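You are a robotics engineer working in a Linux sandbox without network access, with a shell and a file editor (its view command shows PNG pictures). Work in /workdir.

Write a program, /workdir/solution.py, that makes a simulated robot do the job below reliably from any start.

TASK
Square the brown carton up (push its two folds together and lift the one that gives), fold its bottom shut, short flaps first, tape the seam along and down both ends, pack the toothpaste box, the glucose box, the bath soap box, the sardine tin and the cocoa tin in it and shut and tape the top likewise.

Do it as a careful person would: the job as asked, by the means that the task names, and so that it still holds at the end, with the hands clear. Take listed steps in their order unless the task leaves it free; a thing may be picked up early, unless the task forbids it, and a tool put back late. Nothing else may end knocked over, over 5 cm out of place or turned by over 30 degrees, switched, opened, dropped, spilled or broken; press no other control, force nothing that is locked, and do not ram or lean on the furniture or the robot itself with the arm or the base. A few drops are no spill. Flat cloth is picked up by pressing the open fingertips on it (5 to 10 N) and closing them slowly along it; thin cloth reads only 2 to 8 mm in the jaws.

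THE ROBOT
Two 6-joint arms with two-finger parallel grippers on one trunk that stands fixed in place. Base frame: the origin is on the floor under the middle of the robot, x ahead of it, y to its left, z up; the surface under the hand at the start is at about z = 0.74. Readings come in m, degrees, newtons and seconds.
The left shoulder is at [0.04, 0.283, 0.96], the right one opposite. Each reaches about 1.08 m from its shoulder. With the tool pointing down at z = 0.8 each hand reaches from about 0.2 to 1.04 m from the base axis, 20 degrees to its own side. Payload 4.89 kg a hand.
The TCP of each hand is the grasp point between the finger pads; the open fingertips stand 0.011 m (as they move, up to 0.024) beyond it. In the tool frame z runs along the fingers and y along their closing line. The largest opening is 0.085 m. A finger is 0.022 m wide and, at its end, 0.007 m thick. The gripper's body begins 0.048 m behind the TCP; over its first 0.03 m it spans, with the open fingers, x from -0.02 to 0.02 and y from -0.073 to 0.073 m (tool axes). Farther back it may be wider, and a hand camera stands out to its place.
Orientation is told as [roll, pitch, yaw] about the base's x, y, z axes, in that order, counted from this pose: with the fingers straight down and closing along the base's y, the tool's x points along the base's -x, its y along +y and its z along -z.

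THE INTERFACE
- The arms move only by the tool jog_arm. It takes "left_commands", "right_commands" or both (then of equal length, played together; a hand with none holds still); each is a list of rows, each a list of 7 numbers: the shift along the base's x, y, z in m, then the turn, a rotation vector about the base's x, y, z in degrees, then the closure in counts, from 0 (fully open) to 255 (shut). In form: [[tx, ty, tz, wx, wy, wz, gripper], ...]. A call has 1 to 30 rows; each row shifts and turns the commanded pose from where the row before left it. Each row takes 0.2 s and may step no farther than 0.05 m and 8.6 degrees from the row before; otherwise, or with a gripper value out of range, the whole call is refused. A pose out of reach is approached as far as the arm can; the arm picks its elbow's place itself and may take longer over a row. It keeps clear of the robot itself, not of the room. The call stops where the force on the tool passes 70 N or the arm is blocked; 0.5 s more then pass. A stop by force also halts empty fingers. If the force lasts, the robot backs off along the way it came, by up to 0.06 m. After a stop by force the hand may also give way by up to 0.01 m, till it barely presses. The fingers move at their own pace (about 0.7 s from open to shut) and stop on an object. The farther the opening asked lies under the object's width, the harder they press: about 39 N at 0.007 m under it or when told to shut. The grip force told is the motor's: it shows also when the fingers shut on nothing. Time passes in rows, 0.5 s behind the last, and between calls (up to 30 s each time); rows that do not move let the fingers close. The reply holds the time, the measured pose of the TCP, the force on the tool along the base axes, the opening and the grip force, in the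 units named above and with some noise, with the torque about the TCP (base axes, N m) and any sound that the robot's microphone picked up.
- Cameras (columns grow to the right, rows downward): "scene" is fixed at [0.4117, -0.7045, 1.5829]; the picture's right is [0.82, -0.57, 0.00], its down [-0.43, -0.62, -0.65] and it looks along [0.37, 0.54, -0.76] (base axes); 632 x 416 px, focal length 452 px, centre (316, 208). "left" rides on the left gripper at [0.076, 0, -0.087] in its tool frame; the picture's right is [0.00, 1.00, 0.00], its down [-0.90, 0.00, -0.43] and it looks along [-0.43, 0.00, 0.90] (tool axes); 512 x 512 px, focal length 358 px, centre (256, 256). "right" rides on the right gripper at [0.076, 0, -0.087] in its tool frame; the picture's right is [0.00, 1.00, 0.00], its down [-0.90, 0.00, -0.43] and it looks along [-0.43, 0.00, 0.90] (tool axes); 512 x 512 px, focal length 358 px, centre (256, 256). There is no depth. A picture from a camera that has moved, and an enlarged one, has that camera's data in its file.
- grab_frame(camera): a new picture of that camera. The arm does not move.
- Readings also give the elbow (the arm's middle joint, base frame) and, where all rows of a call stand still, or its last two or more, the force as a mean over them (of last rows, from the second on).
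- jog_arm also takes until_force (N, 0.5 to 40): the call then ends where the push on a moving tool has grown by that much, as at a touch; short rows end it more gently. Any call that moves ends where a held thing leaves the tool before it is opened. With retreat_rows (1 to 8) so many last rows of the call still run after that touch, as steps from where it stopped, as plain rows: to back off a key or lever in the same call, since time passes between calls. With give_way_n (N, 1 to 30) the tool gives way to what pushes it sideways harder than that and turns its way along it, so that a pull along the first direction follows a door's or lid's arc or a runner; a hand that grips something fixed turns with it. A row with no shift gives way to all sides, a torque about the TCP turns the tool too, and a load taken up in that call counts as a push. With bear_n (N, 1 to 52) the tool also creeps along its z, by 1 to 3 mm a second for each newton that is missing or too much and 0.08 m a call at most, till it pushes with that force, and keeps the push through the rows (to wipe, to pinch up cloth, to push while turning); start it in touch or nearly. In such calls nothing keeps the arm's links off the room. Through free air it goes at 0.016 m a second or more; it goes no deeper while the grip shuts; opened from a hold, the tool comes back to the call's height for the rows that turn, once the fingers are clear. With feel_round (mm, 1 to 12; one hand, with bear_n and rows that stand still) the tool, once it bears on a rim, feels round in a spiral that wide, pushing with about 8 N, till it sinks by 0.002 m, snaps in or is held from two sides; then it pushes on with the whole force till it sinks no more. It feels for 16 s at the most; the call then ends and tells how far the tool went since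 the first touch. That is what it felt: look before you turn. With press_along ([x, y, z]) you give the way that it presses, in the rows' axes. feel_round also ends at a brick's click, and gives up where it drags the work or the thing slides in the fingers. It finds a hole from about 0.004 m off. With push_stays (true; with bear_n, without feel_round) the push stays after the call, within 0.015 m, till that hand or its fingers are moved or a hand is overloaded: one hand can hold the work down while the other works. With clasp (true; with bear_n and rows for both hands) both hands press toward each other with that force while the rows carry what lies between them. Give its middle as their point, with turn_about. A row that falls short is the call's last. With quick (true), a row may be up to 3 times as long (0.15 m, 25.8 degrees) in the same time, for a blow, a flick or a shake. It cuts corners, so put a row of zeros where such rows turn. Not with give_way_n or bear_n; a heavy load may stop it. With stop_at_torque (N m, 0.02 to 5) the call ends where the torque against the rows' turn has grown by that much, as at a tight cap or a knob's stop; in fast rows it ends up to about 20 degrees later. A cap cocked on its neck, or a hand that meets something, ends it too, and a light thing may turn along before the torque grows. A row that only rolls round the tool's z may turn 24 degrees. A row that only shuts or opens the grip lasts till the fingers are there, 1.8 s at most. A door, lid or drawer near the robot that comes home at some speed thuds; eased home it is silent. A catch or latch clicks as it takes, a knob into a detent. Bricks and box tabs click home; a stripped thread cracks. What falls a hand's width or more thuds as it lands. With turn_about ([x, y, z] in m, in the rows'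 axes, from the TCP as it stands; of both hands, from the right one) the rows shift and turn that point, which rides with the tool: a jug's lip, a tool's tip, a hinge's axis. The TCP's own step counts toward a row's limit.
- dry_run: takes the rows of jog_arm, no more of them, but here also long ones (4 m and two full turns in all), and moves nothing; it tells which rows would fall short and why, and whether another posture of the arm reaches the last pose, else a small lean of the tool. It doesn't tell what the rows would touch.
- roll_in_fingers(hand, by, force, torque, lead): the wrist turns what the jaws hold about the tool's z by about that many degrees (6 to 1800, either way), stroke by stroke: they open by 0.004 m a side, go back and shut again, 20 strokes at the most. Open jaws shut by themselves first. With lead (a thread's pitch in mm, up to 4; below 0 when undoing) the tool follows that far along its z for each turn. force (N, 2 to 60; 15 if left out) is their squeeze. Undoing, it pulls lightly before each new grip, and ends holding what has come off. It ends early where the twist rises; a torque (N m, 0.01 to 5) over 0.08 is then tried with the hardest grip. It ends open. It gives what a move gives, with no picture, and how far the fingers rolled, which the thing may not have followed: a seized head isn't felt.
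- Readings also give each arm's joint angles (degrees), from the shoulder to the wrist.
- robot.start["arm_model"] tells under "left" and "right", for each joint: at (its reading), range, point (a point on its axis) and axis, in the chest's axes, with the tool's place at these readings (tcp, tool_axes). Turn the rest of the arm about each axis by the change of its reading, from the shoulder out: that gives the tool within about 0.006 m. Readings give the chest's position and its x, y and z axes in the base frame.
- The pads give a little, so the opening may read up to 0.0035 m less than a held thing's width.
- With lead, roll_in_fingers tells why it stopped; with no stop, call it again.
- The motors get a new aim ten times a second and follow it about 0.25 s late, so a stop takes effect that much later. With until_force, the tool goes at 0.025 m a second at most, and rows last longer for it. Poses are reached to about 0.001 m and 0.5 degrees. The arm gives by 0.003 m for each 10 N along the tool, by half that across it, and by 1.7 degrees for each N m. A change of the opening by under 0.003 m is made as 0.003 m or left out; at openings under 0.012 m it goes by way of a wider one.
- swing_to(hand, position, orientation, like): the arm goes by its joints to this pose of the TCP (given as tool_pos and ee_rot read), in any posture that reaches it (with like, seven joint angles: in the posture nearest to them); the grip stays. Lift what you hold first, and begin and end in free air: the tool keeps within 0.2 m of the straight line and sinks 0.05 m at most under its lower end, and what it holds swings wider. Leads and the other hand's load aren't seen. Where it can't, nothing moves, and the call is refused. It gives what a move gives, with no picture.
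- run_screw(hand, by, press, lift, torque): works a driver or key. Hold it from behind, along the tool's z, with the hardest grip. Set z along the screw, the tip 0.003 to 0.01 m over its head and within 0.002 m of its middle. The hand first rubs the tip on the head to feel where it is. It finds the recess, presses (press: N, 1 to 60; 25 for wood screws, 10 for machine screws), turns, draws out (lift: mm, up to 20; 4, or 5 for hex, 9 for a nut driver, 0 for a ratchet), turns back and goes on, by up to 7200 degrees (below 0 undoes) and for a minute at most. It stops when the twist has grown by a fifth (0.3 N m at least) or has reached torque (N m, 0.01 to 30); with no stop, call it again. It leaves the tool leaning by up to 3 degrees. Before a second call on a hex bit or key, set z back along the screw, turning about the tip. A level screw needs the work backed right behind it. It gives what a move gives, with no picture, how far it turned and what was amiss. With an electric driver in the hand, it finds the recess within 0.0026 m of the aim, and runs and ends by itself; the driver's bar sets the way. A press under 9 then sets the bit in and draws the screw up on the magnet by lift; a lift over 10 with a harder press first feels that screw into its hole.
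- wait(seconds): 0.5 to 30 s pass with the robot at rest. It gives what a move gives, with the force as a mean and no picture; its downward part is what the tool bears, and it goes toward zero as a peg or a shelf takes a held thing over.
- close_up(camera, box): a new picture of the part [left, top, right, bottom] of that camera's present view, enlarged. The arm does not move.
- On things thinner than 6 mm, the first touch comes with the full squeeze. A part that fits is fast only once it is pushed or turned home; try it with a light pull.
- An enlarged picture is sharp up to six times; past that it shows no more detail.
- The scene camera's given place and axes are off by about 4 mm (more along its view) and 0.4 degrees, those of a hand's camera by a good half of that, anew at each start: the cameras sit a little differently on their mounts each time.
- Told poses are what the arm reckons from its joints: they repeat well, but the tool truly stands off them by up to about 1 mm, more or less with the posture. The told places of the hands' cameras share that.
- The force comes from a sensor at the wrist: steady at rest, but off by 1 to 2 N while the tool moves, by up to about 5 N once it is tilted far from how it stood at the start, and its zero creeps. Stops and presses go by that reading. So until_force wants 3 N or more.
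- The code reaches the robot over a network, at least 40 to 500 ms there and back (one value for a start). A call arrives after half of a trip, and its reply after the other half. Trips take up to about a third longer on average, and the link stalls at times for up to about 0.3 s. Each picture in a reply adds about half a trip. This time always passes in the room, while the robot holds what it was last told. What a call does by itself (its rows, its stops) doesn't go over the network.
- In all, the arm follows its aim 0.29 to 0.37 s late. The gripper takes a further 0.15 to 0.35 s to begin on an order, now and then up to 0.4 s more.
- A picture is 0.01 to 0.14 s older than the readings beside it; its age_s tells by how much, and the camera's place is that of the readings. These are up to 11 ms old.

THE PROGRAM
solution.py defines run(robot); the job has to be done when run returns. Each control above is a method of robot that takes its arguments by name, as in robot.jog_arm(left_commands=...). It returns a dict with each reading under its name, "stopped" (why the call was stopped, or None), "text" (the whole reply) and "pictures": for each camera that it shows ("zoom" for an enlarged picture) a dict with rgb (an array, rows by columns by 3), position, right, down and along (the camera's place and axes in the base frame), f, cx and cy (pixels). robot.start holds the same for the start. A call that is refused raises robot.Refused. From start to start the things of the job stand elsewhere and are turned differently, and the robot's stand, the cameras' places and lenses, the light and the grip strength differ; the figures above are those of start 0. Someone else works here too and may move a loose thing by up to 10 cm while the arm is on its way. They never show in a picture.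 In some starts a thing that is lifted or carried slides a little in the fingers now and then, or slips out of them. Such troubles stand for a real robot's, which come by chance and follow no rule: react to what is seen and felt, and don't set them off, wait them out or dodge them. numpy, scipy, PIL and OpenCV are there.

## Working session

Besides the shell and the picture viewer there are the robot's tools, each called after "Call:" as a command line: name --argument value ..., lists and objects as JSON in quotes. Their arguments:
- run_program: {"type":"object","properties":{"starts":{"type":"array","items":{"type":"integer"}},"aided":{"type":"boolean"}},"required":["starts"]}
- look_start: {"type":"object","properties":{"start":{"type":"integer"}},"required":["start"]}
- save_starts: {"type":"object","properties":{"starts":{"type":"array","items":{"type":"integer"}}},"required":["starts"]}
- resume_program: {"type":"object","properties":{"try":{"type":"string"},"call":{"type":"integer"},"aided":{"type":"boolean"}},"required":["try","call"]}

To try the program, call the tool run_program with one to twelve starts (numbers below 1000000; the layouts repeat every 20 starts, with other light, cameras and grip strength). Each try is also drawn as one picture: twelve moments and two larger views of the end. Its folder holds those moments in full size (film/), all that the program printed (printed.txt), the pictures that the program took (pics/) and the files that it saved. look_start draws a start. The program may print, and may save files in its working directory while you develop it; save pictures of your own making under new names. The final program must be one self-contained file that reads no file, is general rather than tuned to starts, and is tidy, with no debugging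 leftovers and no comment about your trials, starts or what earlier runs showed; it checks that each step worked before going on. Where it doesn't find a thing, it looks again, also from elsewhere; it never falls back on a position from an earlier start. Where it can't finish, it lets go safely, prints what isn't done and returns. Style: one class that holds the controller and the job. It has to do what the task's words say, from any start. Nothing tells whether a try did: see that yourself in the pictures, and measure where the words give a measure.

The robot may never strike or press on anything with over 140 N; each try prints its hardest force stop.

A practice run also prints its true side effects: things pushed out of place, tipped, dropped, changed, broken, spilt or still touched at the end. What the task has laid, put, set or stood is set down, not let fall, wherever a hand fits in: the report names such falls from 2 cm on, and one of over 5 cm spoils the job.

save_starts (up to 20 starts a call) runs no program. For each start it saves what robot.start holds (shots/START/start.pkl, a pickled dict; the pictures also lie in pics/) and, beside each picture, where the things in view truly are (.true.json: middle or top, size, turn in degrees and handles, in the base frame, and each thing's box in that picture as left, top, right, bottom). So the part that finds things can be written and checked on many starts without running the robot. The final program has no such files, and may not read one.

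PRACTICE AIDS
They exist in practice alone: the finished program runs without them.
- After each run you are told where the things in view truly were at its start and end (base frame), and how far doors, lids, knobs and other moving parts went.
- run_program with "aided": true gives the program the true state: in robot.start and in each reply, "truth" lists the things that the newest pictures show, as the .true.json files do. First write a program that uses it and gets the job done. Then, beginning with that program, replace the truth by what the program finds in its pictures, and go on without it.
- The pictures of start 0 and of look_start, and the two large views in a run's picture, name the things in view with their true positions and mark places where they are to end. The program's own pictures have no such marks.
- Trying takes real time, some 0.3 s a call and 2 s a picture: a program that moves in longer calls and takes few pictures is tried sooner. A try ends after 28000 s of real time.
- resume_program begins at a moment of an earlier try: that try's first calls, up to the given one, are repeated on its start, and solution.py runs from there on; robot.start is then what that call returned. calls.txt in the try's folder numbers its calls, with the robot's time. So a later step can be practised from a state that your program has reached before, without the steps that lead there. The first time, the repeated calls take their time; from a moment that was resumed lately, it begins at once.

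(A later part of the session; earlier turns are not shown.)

View /workdir/tmp/scenes0.png

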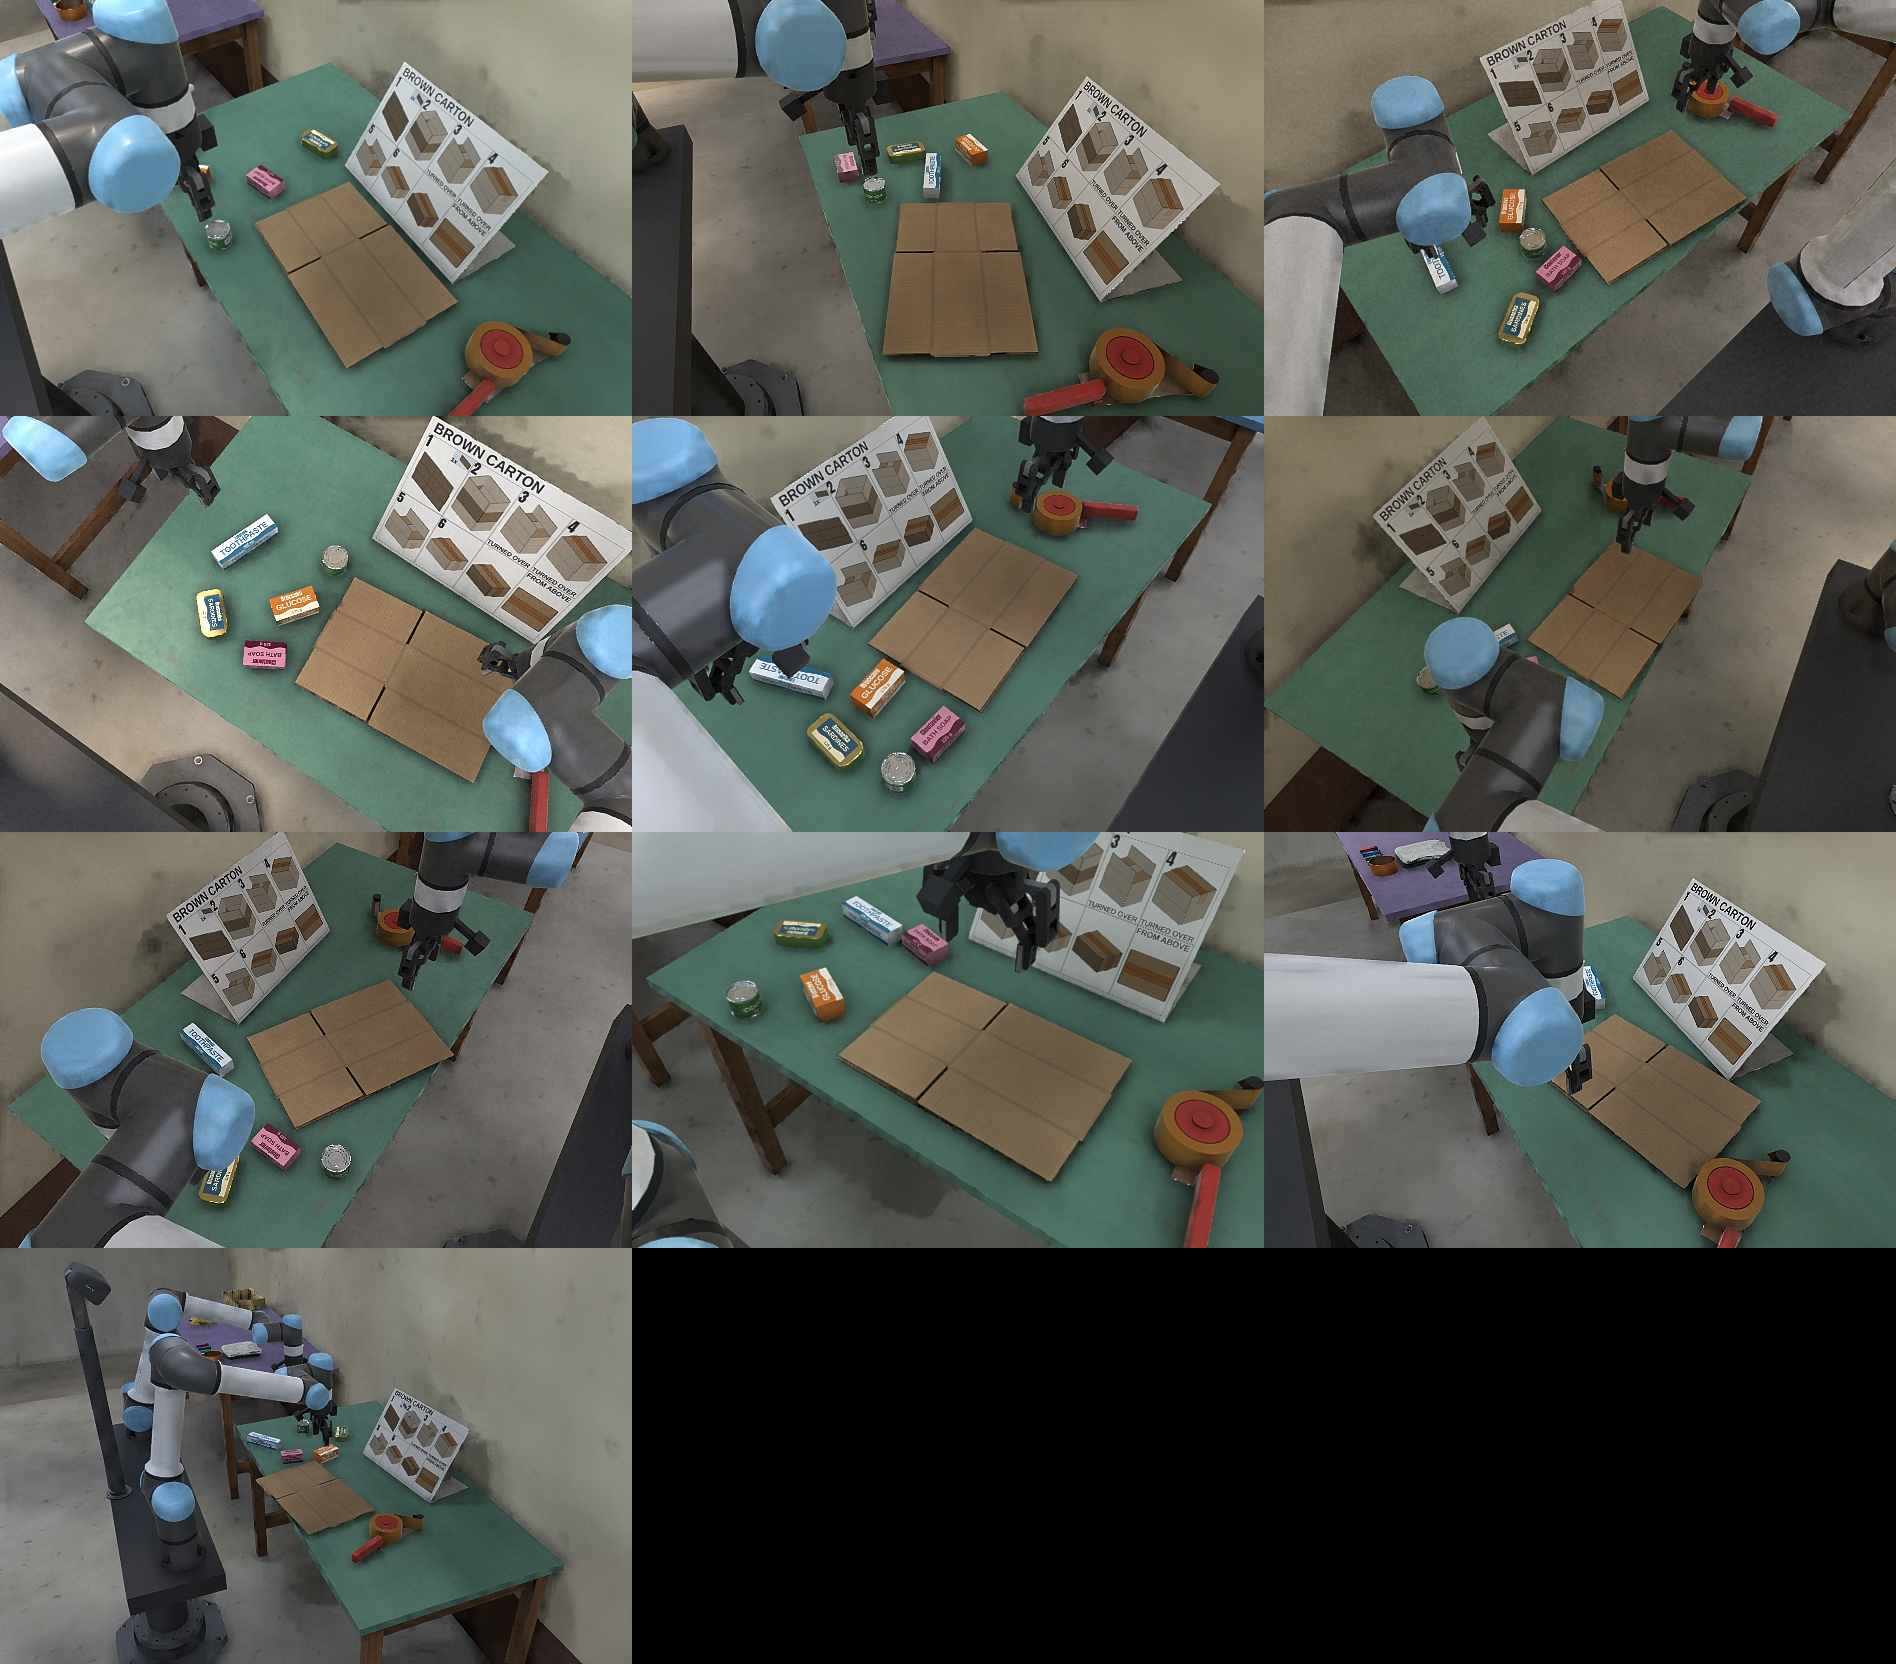

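View /workdir/tmp/scenes1.png

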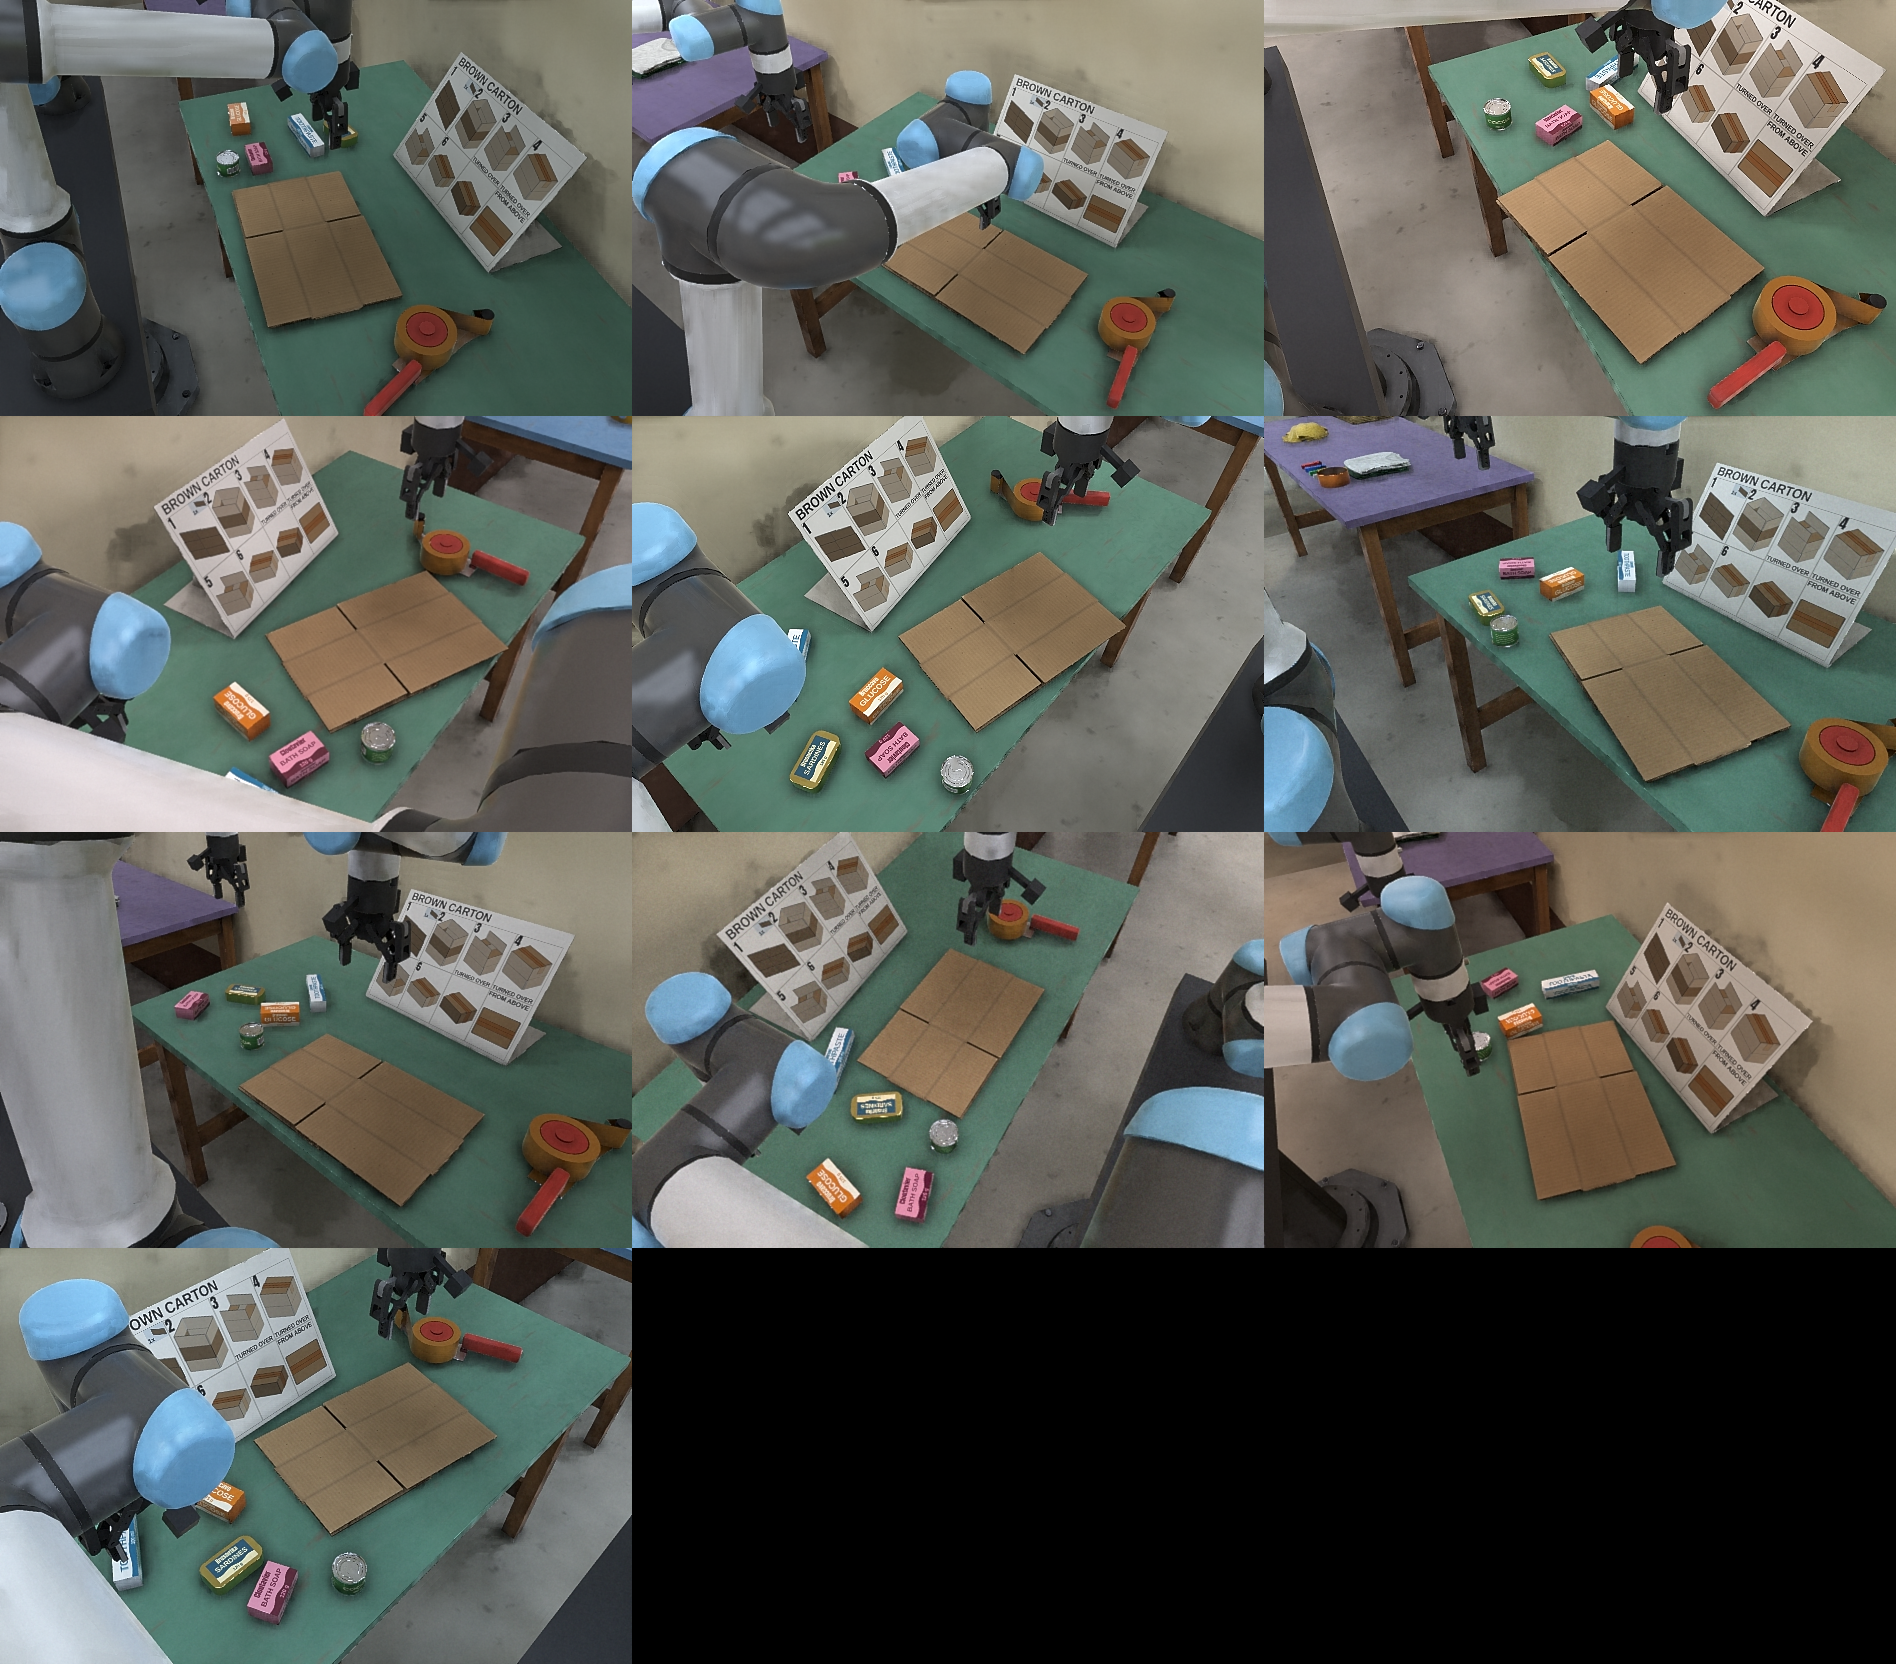

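```bash
cd /workdir; python3 -c "
import json
for s in range(20):
    d=json.load(open(f'shots/{s}/pics/000_scene.true.json'))
    print('--',s)
    for t in d['things']:
        if 'size' in t: print('  ',t['name'][:20].ljust(20),t.get('centre',t.get('top')),t['size'],t['yaw'])
" | head -170
```

```text
-- 0
   brown carton         [0.796, -0.198, 0.742] [0.24, 0.101, 0.004] -94.0
   toothpaste box       [0.631, 0.265, 0.757] [0.15, 0.04, 0.034] -163.0
   brown carton inside  [0.751, -0.195, 0.828] [0.228, 0.158] -94.0
   glucose box          [0.604, 0.146, 0.76] [0.095, 0.05, 0.04] 138.0
   bath soap box        [0.756, 0.022, 0.756] [0.085, 0.052, 0.033] 104.0
   sardine tin          [0.952, 0.068, 0.753] [0.104, 0.056, 0.027] 103.0
   cocoa tin            [0.582, -0.067, 0.762] [0.054, 0.054, 0.044] -87.0
-- 1
   toothpaste box       [0.752, 0.077, 0.757] [0.15, 0.04, 0.034] 65.0
   brown carton inside  [0.675, -0.13, 0.828] [0.228, 0.158] -114.0
   glucose box          [0.894, 0.135, 0.76] [0.095, 0.05, 0.04] 95.0
   bath soap box        [0.552, 0.206, 0.756] [0.085, 0.052, 0.033] -96.0
   sardine tin          [0.725, 0.209, 0.753] [0.104, 0.056, 0.027] -8.0
   cocoa tin            [0.592, 0.072, 0.762] [0.054, 0.054, 0.044] -26.0
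-- 2
   brown carton         [0.532, -0.261, 0.742] [0.24, 0.101, 0.004] -97.0
   toothpaste box       [0.693, 0.116, 0.757] [0.15, 0.04, 0.034] -11.0
   brown carton inside  [0.488, -0.255, 0.828] [0.228, 0.158] -97.0
   glucose box          [0.687, -0.085, 0.76] [0.095, 0.05, 0.04] -41.0
   bath soap box        [0.502, -0.07, 0.756] [0.085, 0.052, 0.033] -82.0
   sardine tin          [0.466, 0.06, 0.753] [0.104, 0.056, 0.027] -57.0
   cocoa tin            [0.585, -0.065, 0.762] [0.054, 0.054, 0.044] -73.0
   red tape gun         [0.611, -0.732, 0.769] [0.307, 0.125, 0.058] 11.0
-- 3
   brown carton         [0.642, -0.214, 0.742] [0.24, 0.101, 0.004] -86.0
   toothpaste box       [0.7, 0.159, 0.757] [0.15, 0.04, 0.034] -20.0
   brown carton inside  [0.598, -0.217, 0.828] [0.228, 0.158] -86.0
   glucose box          [0.635, -0.016, 0.76] [0.095, 0.05, 0.04] -37.0
   bath soap box        [0.513, -0.024, 0.756] [0.085, 0.052, 0.033] 120.0
   sardine tin          [0.525, 0.12, 0.753] [0.104, 0.056, 0.027] -135.0
   cocoa tin            [0.769, -0.032, 0.762] [0.054, 0.054, 0.044] 43.0
   red tape gun         [0.628, -0.581, 0.769] [0.307, 0.125, 0.058] 23.0
-- 4
   brown carton         [0.591, -0.106, 0.742] [0.24, 0.101, 0.004] -84.0
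   toothpaste box       [0.76, 0.178, 0.757] [0.15, 0.04, 0.034] 24.0
   brown carton inside  [0.547, -0.11, 0.828] [0.228, 0.158] -84.0
   glucose box          [0.616, 0.089, 0.76] [0.095, 0.05, 0.04] -85.0
   bath soap box        [0.471, 0.086, 0.756] [0.085, 0.052, 0.033] -92.0
   sardine tin          [0.599, 0.212, 0.753] [0.104, 0.056, 0.027] 177.0
   cocoa tin            [0.474, 0.183, 0.762] [0.054, 0.054, 0.044] 74.0
   red tape gun         [0.6, -0.56, 0.769] [0.307, 0.125, 0.058] 32.0
-- 5
   brown carton         [0.605, -0.084, 0.742] [0.24, 0.101, 0.004] -96.0
   toothpaste box       [0.817, 0.091, 0.757] [0.15, 0.04, 0.034] -117.0
   brown carton inside  [0.56, -0.079, 0.828] [0.228, 0.158] -96.0
   glucose box          [0.559, 0.183, 0.76] [0.095, 0.05, 0.04] 179.0
   bath soap box        [0.685, 0.106, 0.756] [0.085, 0.052, 0.033] 135.0
   sardine tin          [0.643, 0.306, 0.753] [0.104, 0.056, 0.027] 87.0
   cocoa tin            [0.87, 0.222, 0.762] [0.054, 0.054, 0.044] -102.0
-- 6
   toothpaste box       [0.917, 0.096, 0.757] [0.15, 0.04, 0.034] 170.0
   brown carton inside  [0.657, -0.009, 0.828] [0.228, 0.158] -118.0
   glucose box          [0.819, 0.224, 0.76] [0.095, 0.05, 0.04] -19.0
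   bath soap box        [0.637, 0.195, 0.756] [0.085, 0.052, 0.033] -3.0
   sardine tin          [0.687, 0.303, 0.753] [0.104, 0.056, 0.027] -66.0
   cocoa tin            [0.52, 0.155, 0.762] [0.054, 0.054, 0.044] -112.0
-- 7
   brown carton         [0.61, -0.265, 0.742] [0.24, 0.101, 0.004] -90.0
   toothpaste box       [0.79, 0.049, 0.757] [0.15, 0.04, 0.034] -100.0
   brown carton inside  [0.565, -0.265, 0.828] [0.228, 0.158] -90.0
   glucose box          [0.561, -0.033, 0.76] [0.095, 0.05, 0.04] 63.0
   bath soap box        [0.789, -0.092, 0.756] [0.085, 0.052, 0.033] -105.0
   sardine tin          [0.673, 0.141, 0.753] [0.104, 0.056, 0.027] 118.0
   cocoa tin            [0.467, 0.069, 0.762] [0.054, 0.054, 0.044] 11.0
-- 8
   brown carton         [0.779, -0.161, 0.742] [0.24, 0.101, 0.004] -77.0
   toothpaste box       [0.887, 0.098, 0.757] [0.15, 0.04, 0.034] 68.0
   brown carton inside  [0.735, -0.171, 0.828] [0.228, 0.158] -77.0
   glucose box          [0.657, 0.17, 0.76] [0.095, 0.05, 0.04] -101.0
   bath soap box        [0.677, 0.035, 0.756] [0.085, 0.052, 0.033] 152.0
   sardine tin          [0.781, 0.223, 0.753] [0.104, 0.056, 0.027] 75.0
   cocoa tin            [0.792, 0.116, 0.762] [0.054, 0.054, 0.044] -1.0
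   red tape gun         [0.729, -0.545, 0.769] [0.307, 0.125, 0.058] 26.0
-- 9
   brown carton         [0.566, -0.118, 0.742] [0.24, 0.101, 0.004] -81.0
   toothpaste box       [0.529, 0.235, 0.757] [0.15, 0.04, 0.034] -52.0
   brown carton inside  [0.522, -0.126, 0.828] [0.228, 0.158] -81.0
   glucose box          [0.731, 0.033, 0.76] [0.095, 0.05, 0.04] 16.0
   bath soap box        [0.596, 0.069, 0.756] [0.085, 0.052, 0.033] -11.0
   sardine tin          [0.865, 0.173, 0.753] [0.104, 0.056, 0.027] -117.0
   cocoa tin            [0.727, 0.286, 0.762] [0.054, 0.054, 0.044] -174.0
   red tape gun         [0.691, -0.532, 0.769] [0.307, 0.125, 0.058] 22.0
-- 10
   brown carton         [0.542, -0.159, 0.742] [0.24, 0.101, 0.004] -94.0
   toothpaste box       [0.647, 0.103, 0.757] [0.15, 0.04, 0.034] -85.0
   brown carton inside  [0.497, -0.157, 0.828] [0.228, 0.158] -94.0
   glucose box          [0.499, 0.227, 0.76] [0.095, 0.05, 0.04] 82.0
   bath soap box        [0.505, 0.051, 0.756] [0.085, 0.052, 0.033] 88.0
   sardine tin          [0.74, 0.09, 0.753] [0.104, 0.056, 0.027] 102.0
   cocoa tin            [0.426, 0.048, 0.762] [0.054, 0.054, 0.044] -108.0
-- 11
   brown carton         [0.71, -0.165, 0.742] [0.24, 0.101, 0.004] -90.0
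   toothpaste box       [0.853, 0.16, 0.757] [0.15, 0.04, 0.034] 56.0
   brown carton inside  [0.665, -0.165, 0.828] [0.228, 0.158] -90.0
   glucose box          [0.783, 0.013, 0.76] [0.095, 0.05, 0.04] 159.0
   bath soap box        [0.719, 0.203, 0.756] [0.085, 0.052, 0.033] 50.0
   sardine tin          [0.577, 0.168, 0.753] [0.104, 0.056, 0.027] -64.0
   cocoa tin            [0.614, 0.013, 0.762] [0.054, 0.054, 0.044] -102.0
-- 12
   brown carton         [0.594, -0.177, 0.742] [0.24, 0.101, 0.004] -81.0
   toothpaste box       [0.828, 0.147, 0.757] [0.15, 0.04, 0.034] -158.0
   brown carton inside  [0.55, -0.184, 0.828] [0.228, 0.158] -81.0
   glucose box          [0.759, 0.035, 0.76] [0.095, 0.05, 0.04] 94.0
   bath soap box        [0.634, 0.037, 0.756] [0.085, 0.052, 0.033] 17.0
   sardine tin          [0.7, 0.229, 0.753] [0.104, 0.056, 0.027] -88.0
   cocoa tin            [0.533, 0.123, 0.762] [0.054, 0.054, 0.044] -16.0
-- 13
   brown carton         [0.637, -0.11, 0.742] [0.24, 0.101, 0.004] -113.0
   toothpaste box       [0.553, 0.226, 0.757] [0.15, 0.04, 0.034] 7.0
   brown carton inside  [0.596, -0.093, 0.828] [0.228, 0.158] -113.0
   glucose box          [0.702, 0.121, 0.76] [0.095, 0.05, 0.04] -7.0
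   bath soap box        [0.562, 0.132, 0.756] [0.085, 0.052, 0.033] -106.0
   sardine tin          [0.653, 0.352, 0.753] [0.104, 0.056, 0.027] 105.0
   cocoa tin            [0.476, 0.029, 0.762] [0.054, 0.054, 0.044] 4.0
   red tape gun         [0.604, -0.503, 0.769] [0.307, 0.125, 0.058] 0.0
-- 14
   brown carton         [0.584, -0.165, 0.742] [0.24, 0.101, 0.004] -103.0
   toothpaste box       [0.846, 0.114, 0.757] [0.15, 0.04, 0.034] -51.0
   brown carton inside  [0.54, -0.155, 0.828] [0.228, 0.158] -103.0
   glucose box          [0.664, 0.054, 0.76] [0.095, 0.05, 0.04] -87.0
   bath soap box        [0.566, 0.109, 0.756] [0.085, 0.052, 0.033] 87.0
   sardine tin          [0.654, 0.213, 0.753] [0.104, 0.056, 0.027] -69.0
   cocoa tin            [0.446, 0.071, 0.762] [0.054, 0.054, 0.044] 60.0
-- 15
   brown carton         [0.677, -0.285, 0.742] [0.24, 0.101, 0.004] -107.0
   toothpaste box       [0.88, -0.057, 0.757] [0.15, 0.04, 0.034] -133.0
   brown carton inside  [0.634, -0.272, 0.828] [0.228, 0.158] -107.0
   glucose box          [0.714, -0.01, 0.76] [0.095, 0.05, 0.04] 178.0
   bath soap box        [0.68, 0.129, 0.756] [0.085, 0.052, 0.033] 145.0
   sardine tin          [0.529, 0.026, 0.753] [0.104, 0.056, 0.027] -101.0
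   cocoa tin            [0.504, -0.086, 0.762] [0.054, 0.054, 0.044] 95.0
-- 16
   toothpaste box       [0.758, 0.179, 0.757] [0.15, 0.04, 0.034] 50.0
   brown carton inside  [0.47, -0.087, 0.828] [0.228, 0.158] -90.0
   glucose box          [0.612, 0.161, 0.76] [0.095, 0.05, 0.04] 138.0
   bath soap box        [0.483, 0.36, 0.756] [0.085, 0.052, 0.033] 28.0
   sardine tin          [0.62, 0.312, 0.753] [0.104, 0.056, 0.027] -60.0
   cocoa tin            [0.497, 0.132, 0.762] [0.054, 0.054, 0.044] -100.0
   carton leaflet       [0.945, -0.128, 0.873] [0.42, 0.193, 0.265] -94.0
-- 17
   brown carton         [0.584, -0.087, 0.742] [0.24, 0.101, 0.004] -91.0
   toothpaste box       [0.756, 0.056, 0.757] [0.15, 0.04, 0.034] -70.0
   brown carton inside  [0.539, -0.086, 0.828] [0.228, 0.158] -91.0
   glucose box          [0.579, 0.28, 0.76] [0.095, 0.05, 0.04] -14.0
   bath soap box        [0.445, 0.214, 0.756] [0.085, 0.052, 0.033] -70.0
   sardine tin          [0.61, 0.103, 0.753] [0.104, 0.056, 0.027] 36.0
   cocoa tin            [0.456, 0.091, 0.762] [0.054, 0.054, 0.044] -26.0
-- 18
   toothpaste box       [0.902, 0.033, 0.757] [0.15, 0.04, 0.034] -9.0
   brown carton inside  [0.744, -0.201, 0.828] [0.228, 0.158] -102.0
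   glucose box          [0.73, -0.035, 0.76] [0.095, 0.05, 0.04] -177.0
   bath soap box        [0.735, 0.127, 0.756] [0.085, 0.052, 0.033] -163.0
   sardine tin          [0.582, 0.089, 0.753] [0.104, 0.056, 0.027] -92.0
   cocoa tin            [0.613, -0.067, 0.762] [0.054, 0.054, 0.044] 124.0
-- 19
   brown carton         [0.627, -0.155, 0.742] [0.24, 0.101, 0.004] -101.0
   toothpaste box       [0.745, 0.253, 0.757] [0.15, 0.04, 0.034] -29.0
   brown carton inside  [0.583, -0.147, 0.828] [0.228, 0.158] -101.0
   glucose box          [0.713, 0.083, 0.76] [0.095, 0.05, 0.04] -165.0
   bath soap box        [0.502, 0.134, 0.756] [0.085, 0.052, 0.033] -65.0
   sardine tin          [0.589, 0.147, 0.753] [0.104, 0.056, 0.027] -92.0
   cocoa tin            [0.436, 0.028, 0.762] [0.054, 0.054, 0.044] -102.0
   carton leaflet       [0.898, -0.114, 0.873] [0.42, 0.193, 0.265] -91.0
```

```bash
cd /workdir
cat > solution.py <<'EOF'
import numpy as np, json
from scipy.spatial.transform import Rotation as Rot
R0=np.diag([-1.,1,-1])
def rpy(r,p,y): return Rot.from_euler('xyz',[r,p,y],degrees=True).as_matrix()@R0
def run(robot):
    st={'r':robot.start}
    print(json.dumps(robot.start['truth']))
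    def pose(h):
        r=st['r']; return np.array(r[h+'_tool_pos']), rpy(*r[h+'_ee_rot'])
    def move(h,p,R,g=0):
        p0,R0_=pose(h)
        d=np.array(p)-p0; w=Rot.from_matrix(R@R0_.T).as_rotvec(degrees=True)
        n=int(max(1,np.ceil(np.linalg.norm(d)/0.04),np.ceil(np.linalg.norm(w)/8)))
        rows=[[*(d/n),*(w/n),g]]*n
        rows=[[float(x) for x in r] for r in rows]
        while rows:
            st['r']=robot.jog_arm(**{h+'_commands':rows[:30]}); rows=rows[30:]
        print(st['r']['text'], list(st['r'].keys()), list(st['r'].get('pictures',{}).keys()))
    r=robot.close_up(camera='scene',box=[360,0,632,230]); print(r['text'], r.keys())
    move('right',[0.62,-0.58,0.92],rpy(0,0,0))
    robot.grab_frame(camera='right')
    move('right',[0.70,-0.58,0.92],rpy(0,25,0))
    robot.grab_frame(camera='right')
    move('right',[0.72,-0.60,0.86],rpy(0,0,0))
    robot.grab_frame(camera='right')
    move('right',[0.64,-0.64,0.90],rpy(0,0,90))
    robot.grab_frame(camera='right')
    move('right',[0.64,-0.72,0.86],rpy(0,-30,90))
    robot.grab_frame(camera='right')
    move('right',[0.64,-0.6,0.95],rpy(0,0,0))
    move('right',[0.64,-0.45,0.88],rpy(0,-30,-80))
    robot.grab_frame(camera='right')
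    move('left',[0.62,-0.1,0.98],rpy(0,-40,0))
    robot.grab_frame(camera='left')
    robot.close_up(camera='left',box=[0,0,256,256])
    robot.grab_frame(camera='scene')
EOF
```

```text
(no output)
```

Call:
run_program --starts '[3]' --aided true

```text
start 3: the program ran to its end; ended at 24 s after 18 calls; force stops 0; side effects: none; picture: runs/002_start3/film.png
truly, at the start (base frame, m): brown carton middle [0.642, -0.214, 0.742], turned -86.0 degrees; toothpaste box middle [0.7, 0.159, 0.757], turned -20.0 degrees; brown carton inside top [0.598, -0.217, 0.828], turned -86.0 degrees; glucose box middle [0.635, -0.016, 0.76], turned -37.0 degrees; bath soap box middle [0.513, -0.024, 0.756], turned 120.0 degrees; sardine tin middle [0.525, 0.12, 0.753], turned -135.0 degrees; cocoa tin middle [0.769, -0.032, 0.762], turned 43.0 degrees; brown carton back wall middle [0.655, -0.383, 0.752], turned to 178.0 degrees (shut 90.0, open 0.0); brown carton back top flap middle [0.748, -0.376, 0.752], turned to 0.0 degrees (shut 90.0, open 0.0); brown carton back bottom flap middle [0.561, -0.39, 0.752], turned to 0.0 degrees (shut 90.0, open 0.0); red tape gun middle [0.628, -0.581, 0.769], turned 23.0 degrees; brown carton front top flap middle [0.736, -0.207, 0.742], turned to 0.0 degrees (shut 90.0, open 0.0); brown carton front bottom flap middle [0.549, -0.221, 0.742], turned to 0.0 degrees (shut 90.0, open 0.0); brown carton left wall middle [0.64, -0.179, 0.749], turned to 2.0 degrees (shut 90.0, open 0.0); brown carton left top flap middle [0.729, -0.172, 0.749], turned to 0.0 degrees (shut 90.0, open 0.0); brown carton left bottom flap middle [0.55, -0.185, 0.749], turned to 0.0 degrees (shut 90.0, open 0.0)
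truly, at the end (base frame, m): toothpaste box middle [0.7, 0.159, 0.757], turned -20.0 degrees; brown carton inside top [0.598, -0.217, 0.828], turned -86.0 degrees; glucose box middle [0.635, -0.016, 0.76], turned -37.0 degrees; sardine tin middle [0.525, 0.12, 0.753], turned -135.0 degrees; cocoa tin middle [0.769, -0.032, 0.762], turned 43.0 degrees; brown carton back wall middle [0.655, -0.383, 0.752], turned to 178.0 degrees (shut 90.0, open 0.0); brown carton back bottom flap middle [0.561, -0.39, 0.752], turned to 0.0 degrees (shut 90.0, open 0.0); red tape gun middle [0.628, -0.581, 0.769], turned 23.0 degrees; brown carton back top flap middle [0.748, -0.376, 0.752], turned to 0.0 degrees (shut 90.0, open 0.0); brown carton left wall middle [0.64, -0.179, 0.749], turned to 2.0 degrees (shut 90.0, open 0.0); brown carton left bottom flap middle [0.55, -0.185, 0.749], turned to 0.0 degrees (shut 90.0, open 0.0); brown carton left top flap middle [0.729, -0.172, 0.749], turned to 0.0 degrees (shut 90.0, open 0.0); brown carton front bottom flap middle [0.549, -0.221, 0.742], turned to 0.0 degrees (shut 90.0, open 0.0); brown carton front top flap middle [0.736, -0.207, 0.742], turned to 0.0 degrees (shut 90.0, open 0.0); carton leaflet middle [0.954, -0.283, 0.873], turned -93.0 degrees
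truly, parts that move: brown carton back wall turns from 90 (shut) to 0 (open) degrees: 178 at the start, 178 to 178 on the way, 178 at the end; brown carton back top flap turns from 90 (shut) to 0 (open) degrees: 0 at the start, 0 to 0 on the way, 0 at the end; brown carton back bottom flap turns from 90 (shut) to 0 (open) degrees: 0 at the start, 0 to 0 on the way, 0 at the end; brown carton front top flap turns from 90 (shut) to 0 (open) degrees: 0 at the start, 0 to 0 on the way, 0 at the end; brown carton front bottom flap turns from 90 (shut) to 0 (open) degrees: 0 at the start, 0 to 0 on the way, 0 at the end; brown carton left wall turns from 90 (shut) to 0 (open) degrees: 2 at the start, 2 to 2 on the way, 2 at the end; brown carton left top flap turns from 90 (shut) to 0 (open) degrees: 0 at the start, 0 to 0 on the way, 0 at the end; brown carton left bottom flap turns from 90 (shut) to 0 (open) degrees: 0 at the start, 0 to 0 on the way, 0 at the end
ts allow a turn about the tool's z of", 'chest position', 'chest axes', 'truth', 'pictures'] []
time_s: 19.4
left_tool_pos: [0.6345, 0.1871, 1.0545]
left_ee_rot: [0.0, 0.0, 0.0]
left_wrist_force: [0.4, 0.0, -0.1]
left_ft_torque: [0.0, 0.05, 0.01]
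left_grip_width: 0.0853
left_grip_force: 0.0
left_joint angles: [9.6, 16.4, 0.0, 84.1, 100.5, 90.0, 9.6]
left_elbow: [0.1769, 0.393, 1.3681]
right_tool_pos: [0.6401, -0.4495, 0.8796]
right_ee_rot: [-0.2, -29.9, -79.6]
right_wrist_force: [-1.4, -0.7, 1.5]
right_ft_torque: [0.22, -0.2, 0.09]
right_grip_width: 0.0853
right_grip_force: 0.0
right_joint angles: [-4.6, 23.7, 0.0, 110.6, 142.6, 118.9, 72.9]
right_elbow: [0.2311, -0.4271, 1.349]
right joints allow a turn about the tool's z of: [100.0, -240.0]
chest position: [0.0, -0.0001, 0.96]
chest axes: [[1.0, 0.0001, 0.0], [-0.0001, 1.0, 0.0], [0.0, 0.0, 1.0]] ['stopped', 'text', 'time_s', 'left_tool_pos', 'left_ee_rot', 'left_wrist_force', 'left_ft_torque', 'left_grip_width', 'left_grip_force', 'left_joint angles', 'left_elbow', 'right_tool_pos', 'right_ee_rot', 'right_wrist_force', 'right_ft_torque', 'right_grip_width', 'right_grip_force', 'right_joint angles', 'right_elbow', "right joints allow a turn about the tool's z of", 'chest position', 'chest axes', 'truth', 'pictures'] []
time_s: 22.3
left_tool_pos: [0.6196, -0.1004, 0.9803]
left_ee_rot: [-0.2, -39.8, 0.2]
left_wrist_force: [0.4, -0.5, -1.2]
left_ft_torque: [0.07, -0.1, 0.0]
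left_grip_width: 0.0853
left_grip_force: 0.0
left_joint angles: [40.4, 32.4, 0.0, 89.5, 154.3, 114.4, 33.3]
left_elbow: [0.2291, 0.267, 1.319]
right_tool_pos: [0.6401, -0.4497, 0.8795]
right_ee_rot: [-0.3, -29.9, -79.5]
right_wrist_force: [-1.3, -0.7, 1.2]
right_ft_torque: [0.2, -0.18, 0.09]
right_grip_width: 0.0853
right_grip_force: 0.0
right_joint angles: [-4.6, 23.7, 0.0, 110.6, 142.6, 118.8, 72.8]
right_elbow: [0.2311, -0.4271, 1.349]
left joints allow a turn about the tool's z of: [200.0, -140.0]
chest position: [0.0, -0.0002, 0.96]
chest axes: [[1.0, -0.0001, 0.0], [0.0001, 1.0, 0.0001], [0.0, -0.0001, 1.0]] ['stopped', 'text', 'time_s', 'left_tool_pos', 'left_ee_rot', 'left_wrist_force', 'left_ft_torque', 'left_grip_width', 'left_grip_force', 'left_joint angles', 'left_elbow', 'right_tool_pos', 'right_ee_rot', 'right_wrist_force', 'right_ft_torque', 'right_grip_width', 'right_grip_force', 'right_joint angles', 'right_elbow', "left joints allow a turn about the tool's z of", 'chest position', 'chest axes', 'truth', 'pictures'] []
```

```bash
cd /workdir; ls -R runs/002_start3 | head -60; cat runs/002_start3/calls.txt | cut -c1-200; sed -n 2,30p runs/002_start3/printed.txt | cut -c1-300; cat > mont.py <<'EOF'
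import sys
from PIL import Image, ImageDraw
def mont(files,out,cols=3,size=None):
    ims=[Image.open(f).convert('RGB') for f in files]
    if size: ims=[i.resize((size,int(i.height*size/i.width)),Image.LANCZOS) for i in ims]
    w=max(i.width for i in ims);h=max(i.height for i in ims)
    cols=min(cols,len(ims))
    W=Image.new('RGB',(w*cols,h*((len(ims)+cols-1)//cols)))
    for k,(i,f) in enumerate(zip(ims,files)):
        ImageDraw.Draw(i).text((3,3),f.split('/')[-1],fill=(255,255,0))
        W.paste(i,((k%cols)*w,(k//cols)*h))
    W.save(out)
if __name__=='__main__':
    mont(sys.argv[4:],sys.argv[1],int(sys.argv[2]),int(sys.argv[3]) or None)
EOF
python3 mont.py tmp/m.png 3 0 runs/002_start3/pics/*right.png
```

```text
runs/002_start3:
calls.txt
film
film.png
pics
printed.txt
solution.py

runs/002_start3/film:
00_0s.png
01_0s.png
02_7s.png
03_7s.png
04_12s.png
05_12s.png
06_19s.png
07_19s.png
08_23s.png
09_23s.png
10_24s.png
11_24s.png

runs/002_start3/pics:
000_left.json
000_left.png
000_right.json
000_right.png
000_scene.json
000_scene.png
001_zoom.json
001_zoom.png
003_right.json
003_right.png
005_right.json
005_right.png
008_right.json
008_right.png
010_right.json
010_right.png
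013_right.json
013_right.png
017_right.json
017_right.png
019_left.json
019_left.png
020_zoom.json
020_zoom.png
021_scene.json
021_scene.png
1 0.2 s close_up
2 2.2 s jog_arm
3 2.5 s grab_frame
4 4.4 s jog_arm
5 4.7 s grab_frame
6 6.5 s jog_arm
7 6.8 s grab_frame
8 10.3 s jog_arm
9 10.6 s grab_frame
10 12.4 s jog_arm
11 12.8 s grab_frame
12 16.2 s jog_arm
13 19.4 s jog_arm
14 19.6 s grab_frame
15 22.3 s jog_arm
16 22.5 s grab_frame
17 22.9 s close_up
18 23.3 s grab_frame
1.81 times; it has an f, cx and cy of its own dict_keys(['stopped', 'text', '1.81 times; it has an f, cx and cy of its own', 'truth', 'pictures'])
time_s: 2.2
left_tool_pos: [0.6345, 0.1871, 1.0546]
left_ee_rot: [0.0, 0.0, 0.0]
left_wrist_force: [0.2, -0.1, -0.2]
left_ft_torque: [0.0, 0.03, 0.0]
left_grip_width: 0.0853
left_grip_force: 0.1
left_joint angles: [9.6, 16.3, 0.0, 84.1, 100.5, 90.0, 9.5]
left_elbow: [0.1769, 0.393, 1.3681]
right_tool_pos: [0.6197, -0.5803, 0.9207]
right_ee_rot: [0.1, 0.0, 0.0]
right_wrist_force: [-0.3, -0.1, -0.2]
right_ft_torque: [0.0, -0.02, 0.01]
right_grip_width: 0.0853
right_grip_force: 0.1
right_joint angles: [-29.3, 17.9, 0.0, 103.1, 120.9, 89.9, -29.4]
right_elbow: [0.1768, -0.4779, 1.3641]
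right joints allow a turn about the tool's z of: [200.0, -140.0]
chest position: [0.0, -0.0002, 0.96]
chest axes: [[1.0, -0.0001, 0.0], [0.0001, 1.0, 0.0001], [0.0, -0.0001, 1.0]] ['stopped', 'text', 'time_s', 'left_tool_pos', 'left_ee_rot', 'left_wrist_force', 'left_ft_torque', 'left_grip_width', 'left_grip_force', 'left_joint angles', 'left_elbow', 'right_tool_pos', 'right_ee_rot', 'right_wrist_fo
time_s: 4.4
left_tool_pos: [0.6345, 0.1876, 1.0546]
left_ee_rot: [0.0, 0.0, 0.0]
left_wrist_force: [0.1, -0.1, -0.3]
left_ft_torque: [0.01, 0.02, 0.0]
left_grip_width: 0.0853
left_grip_force: 0.0
left_joint angles: [9.6, 16.3, 0.0, 84.1, 100.5, 90.0, 9.6]
```

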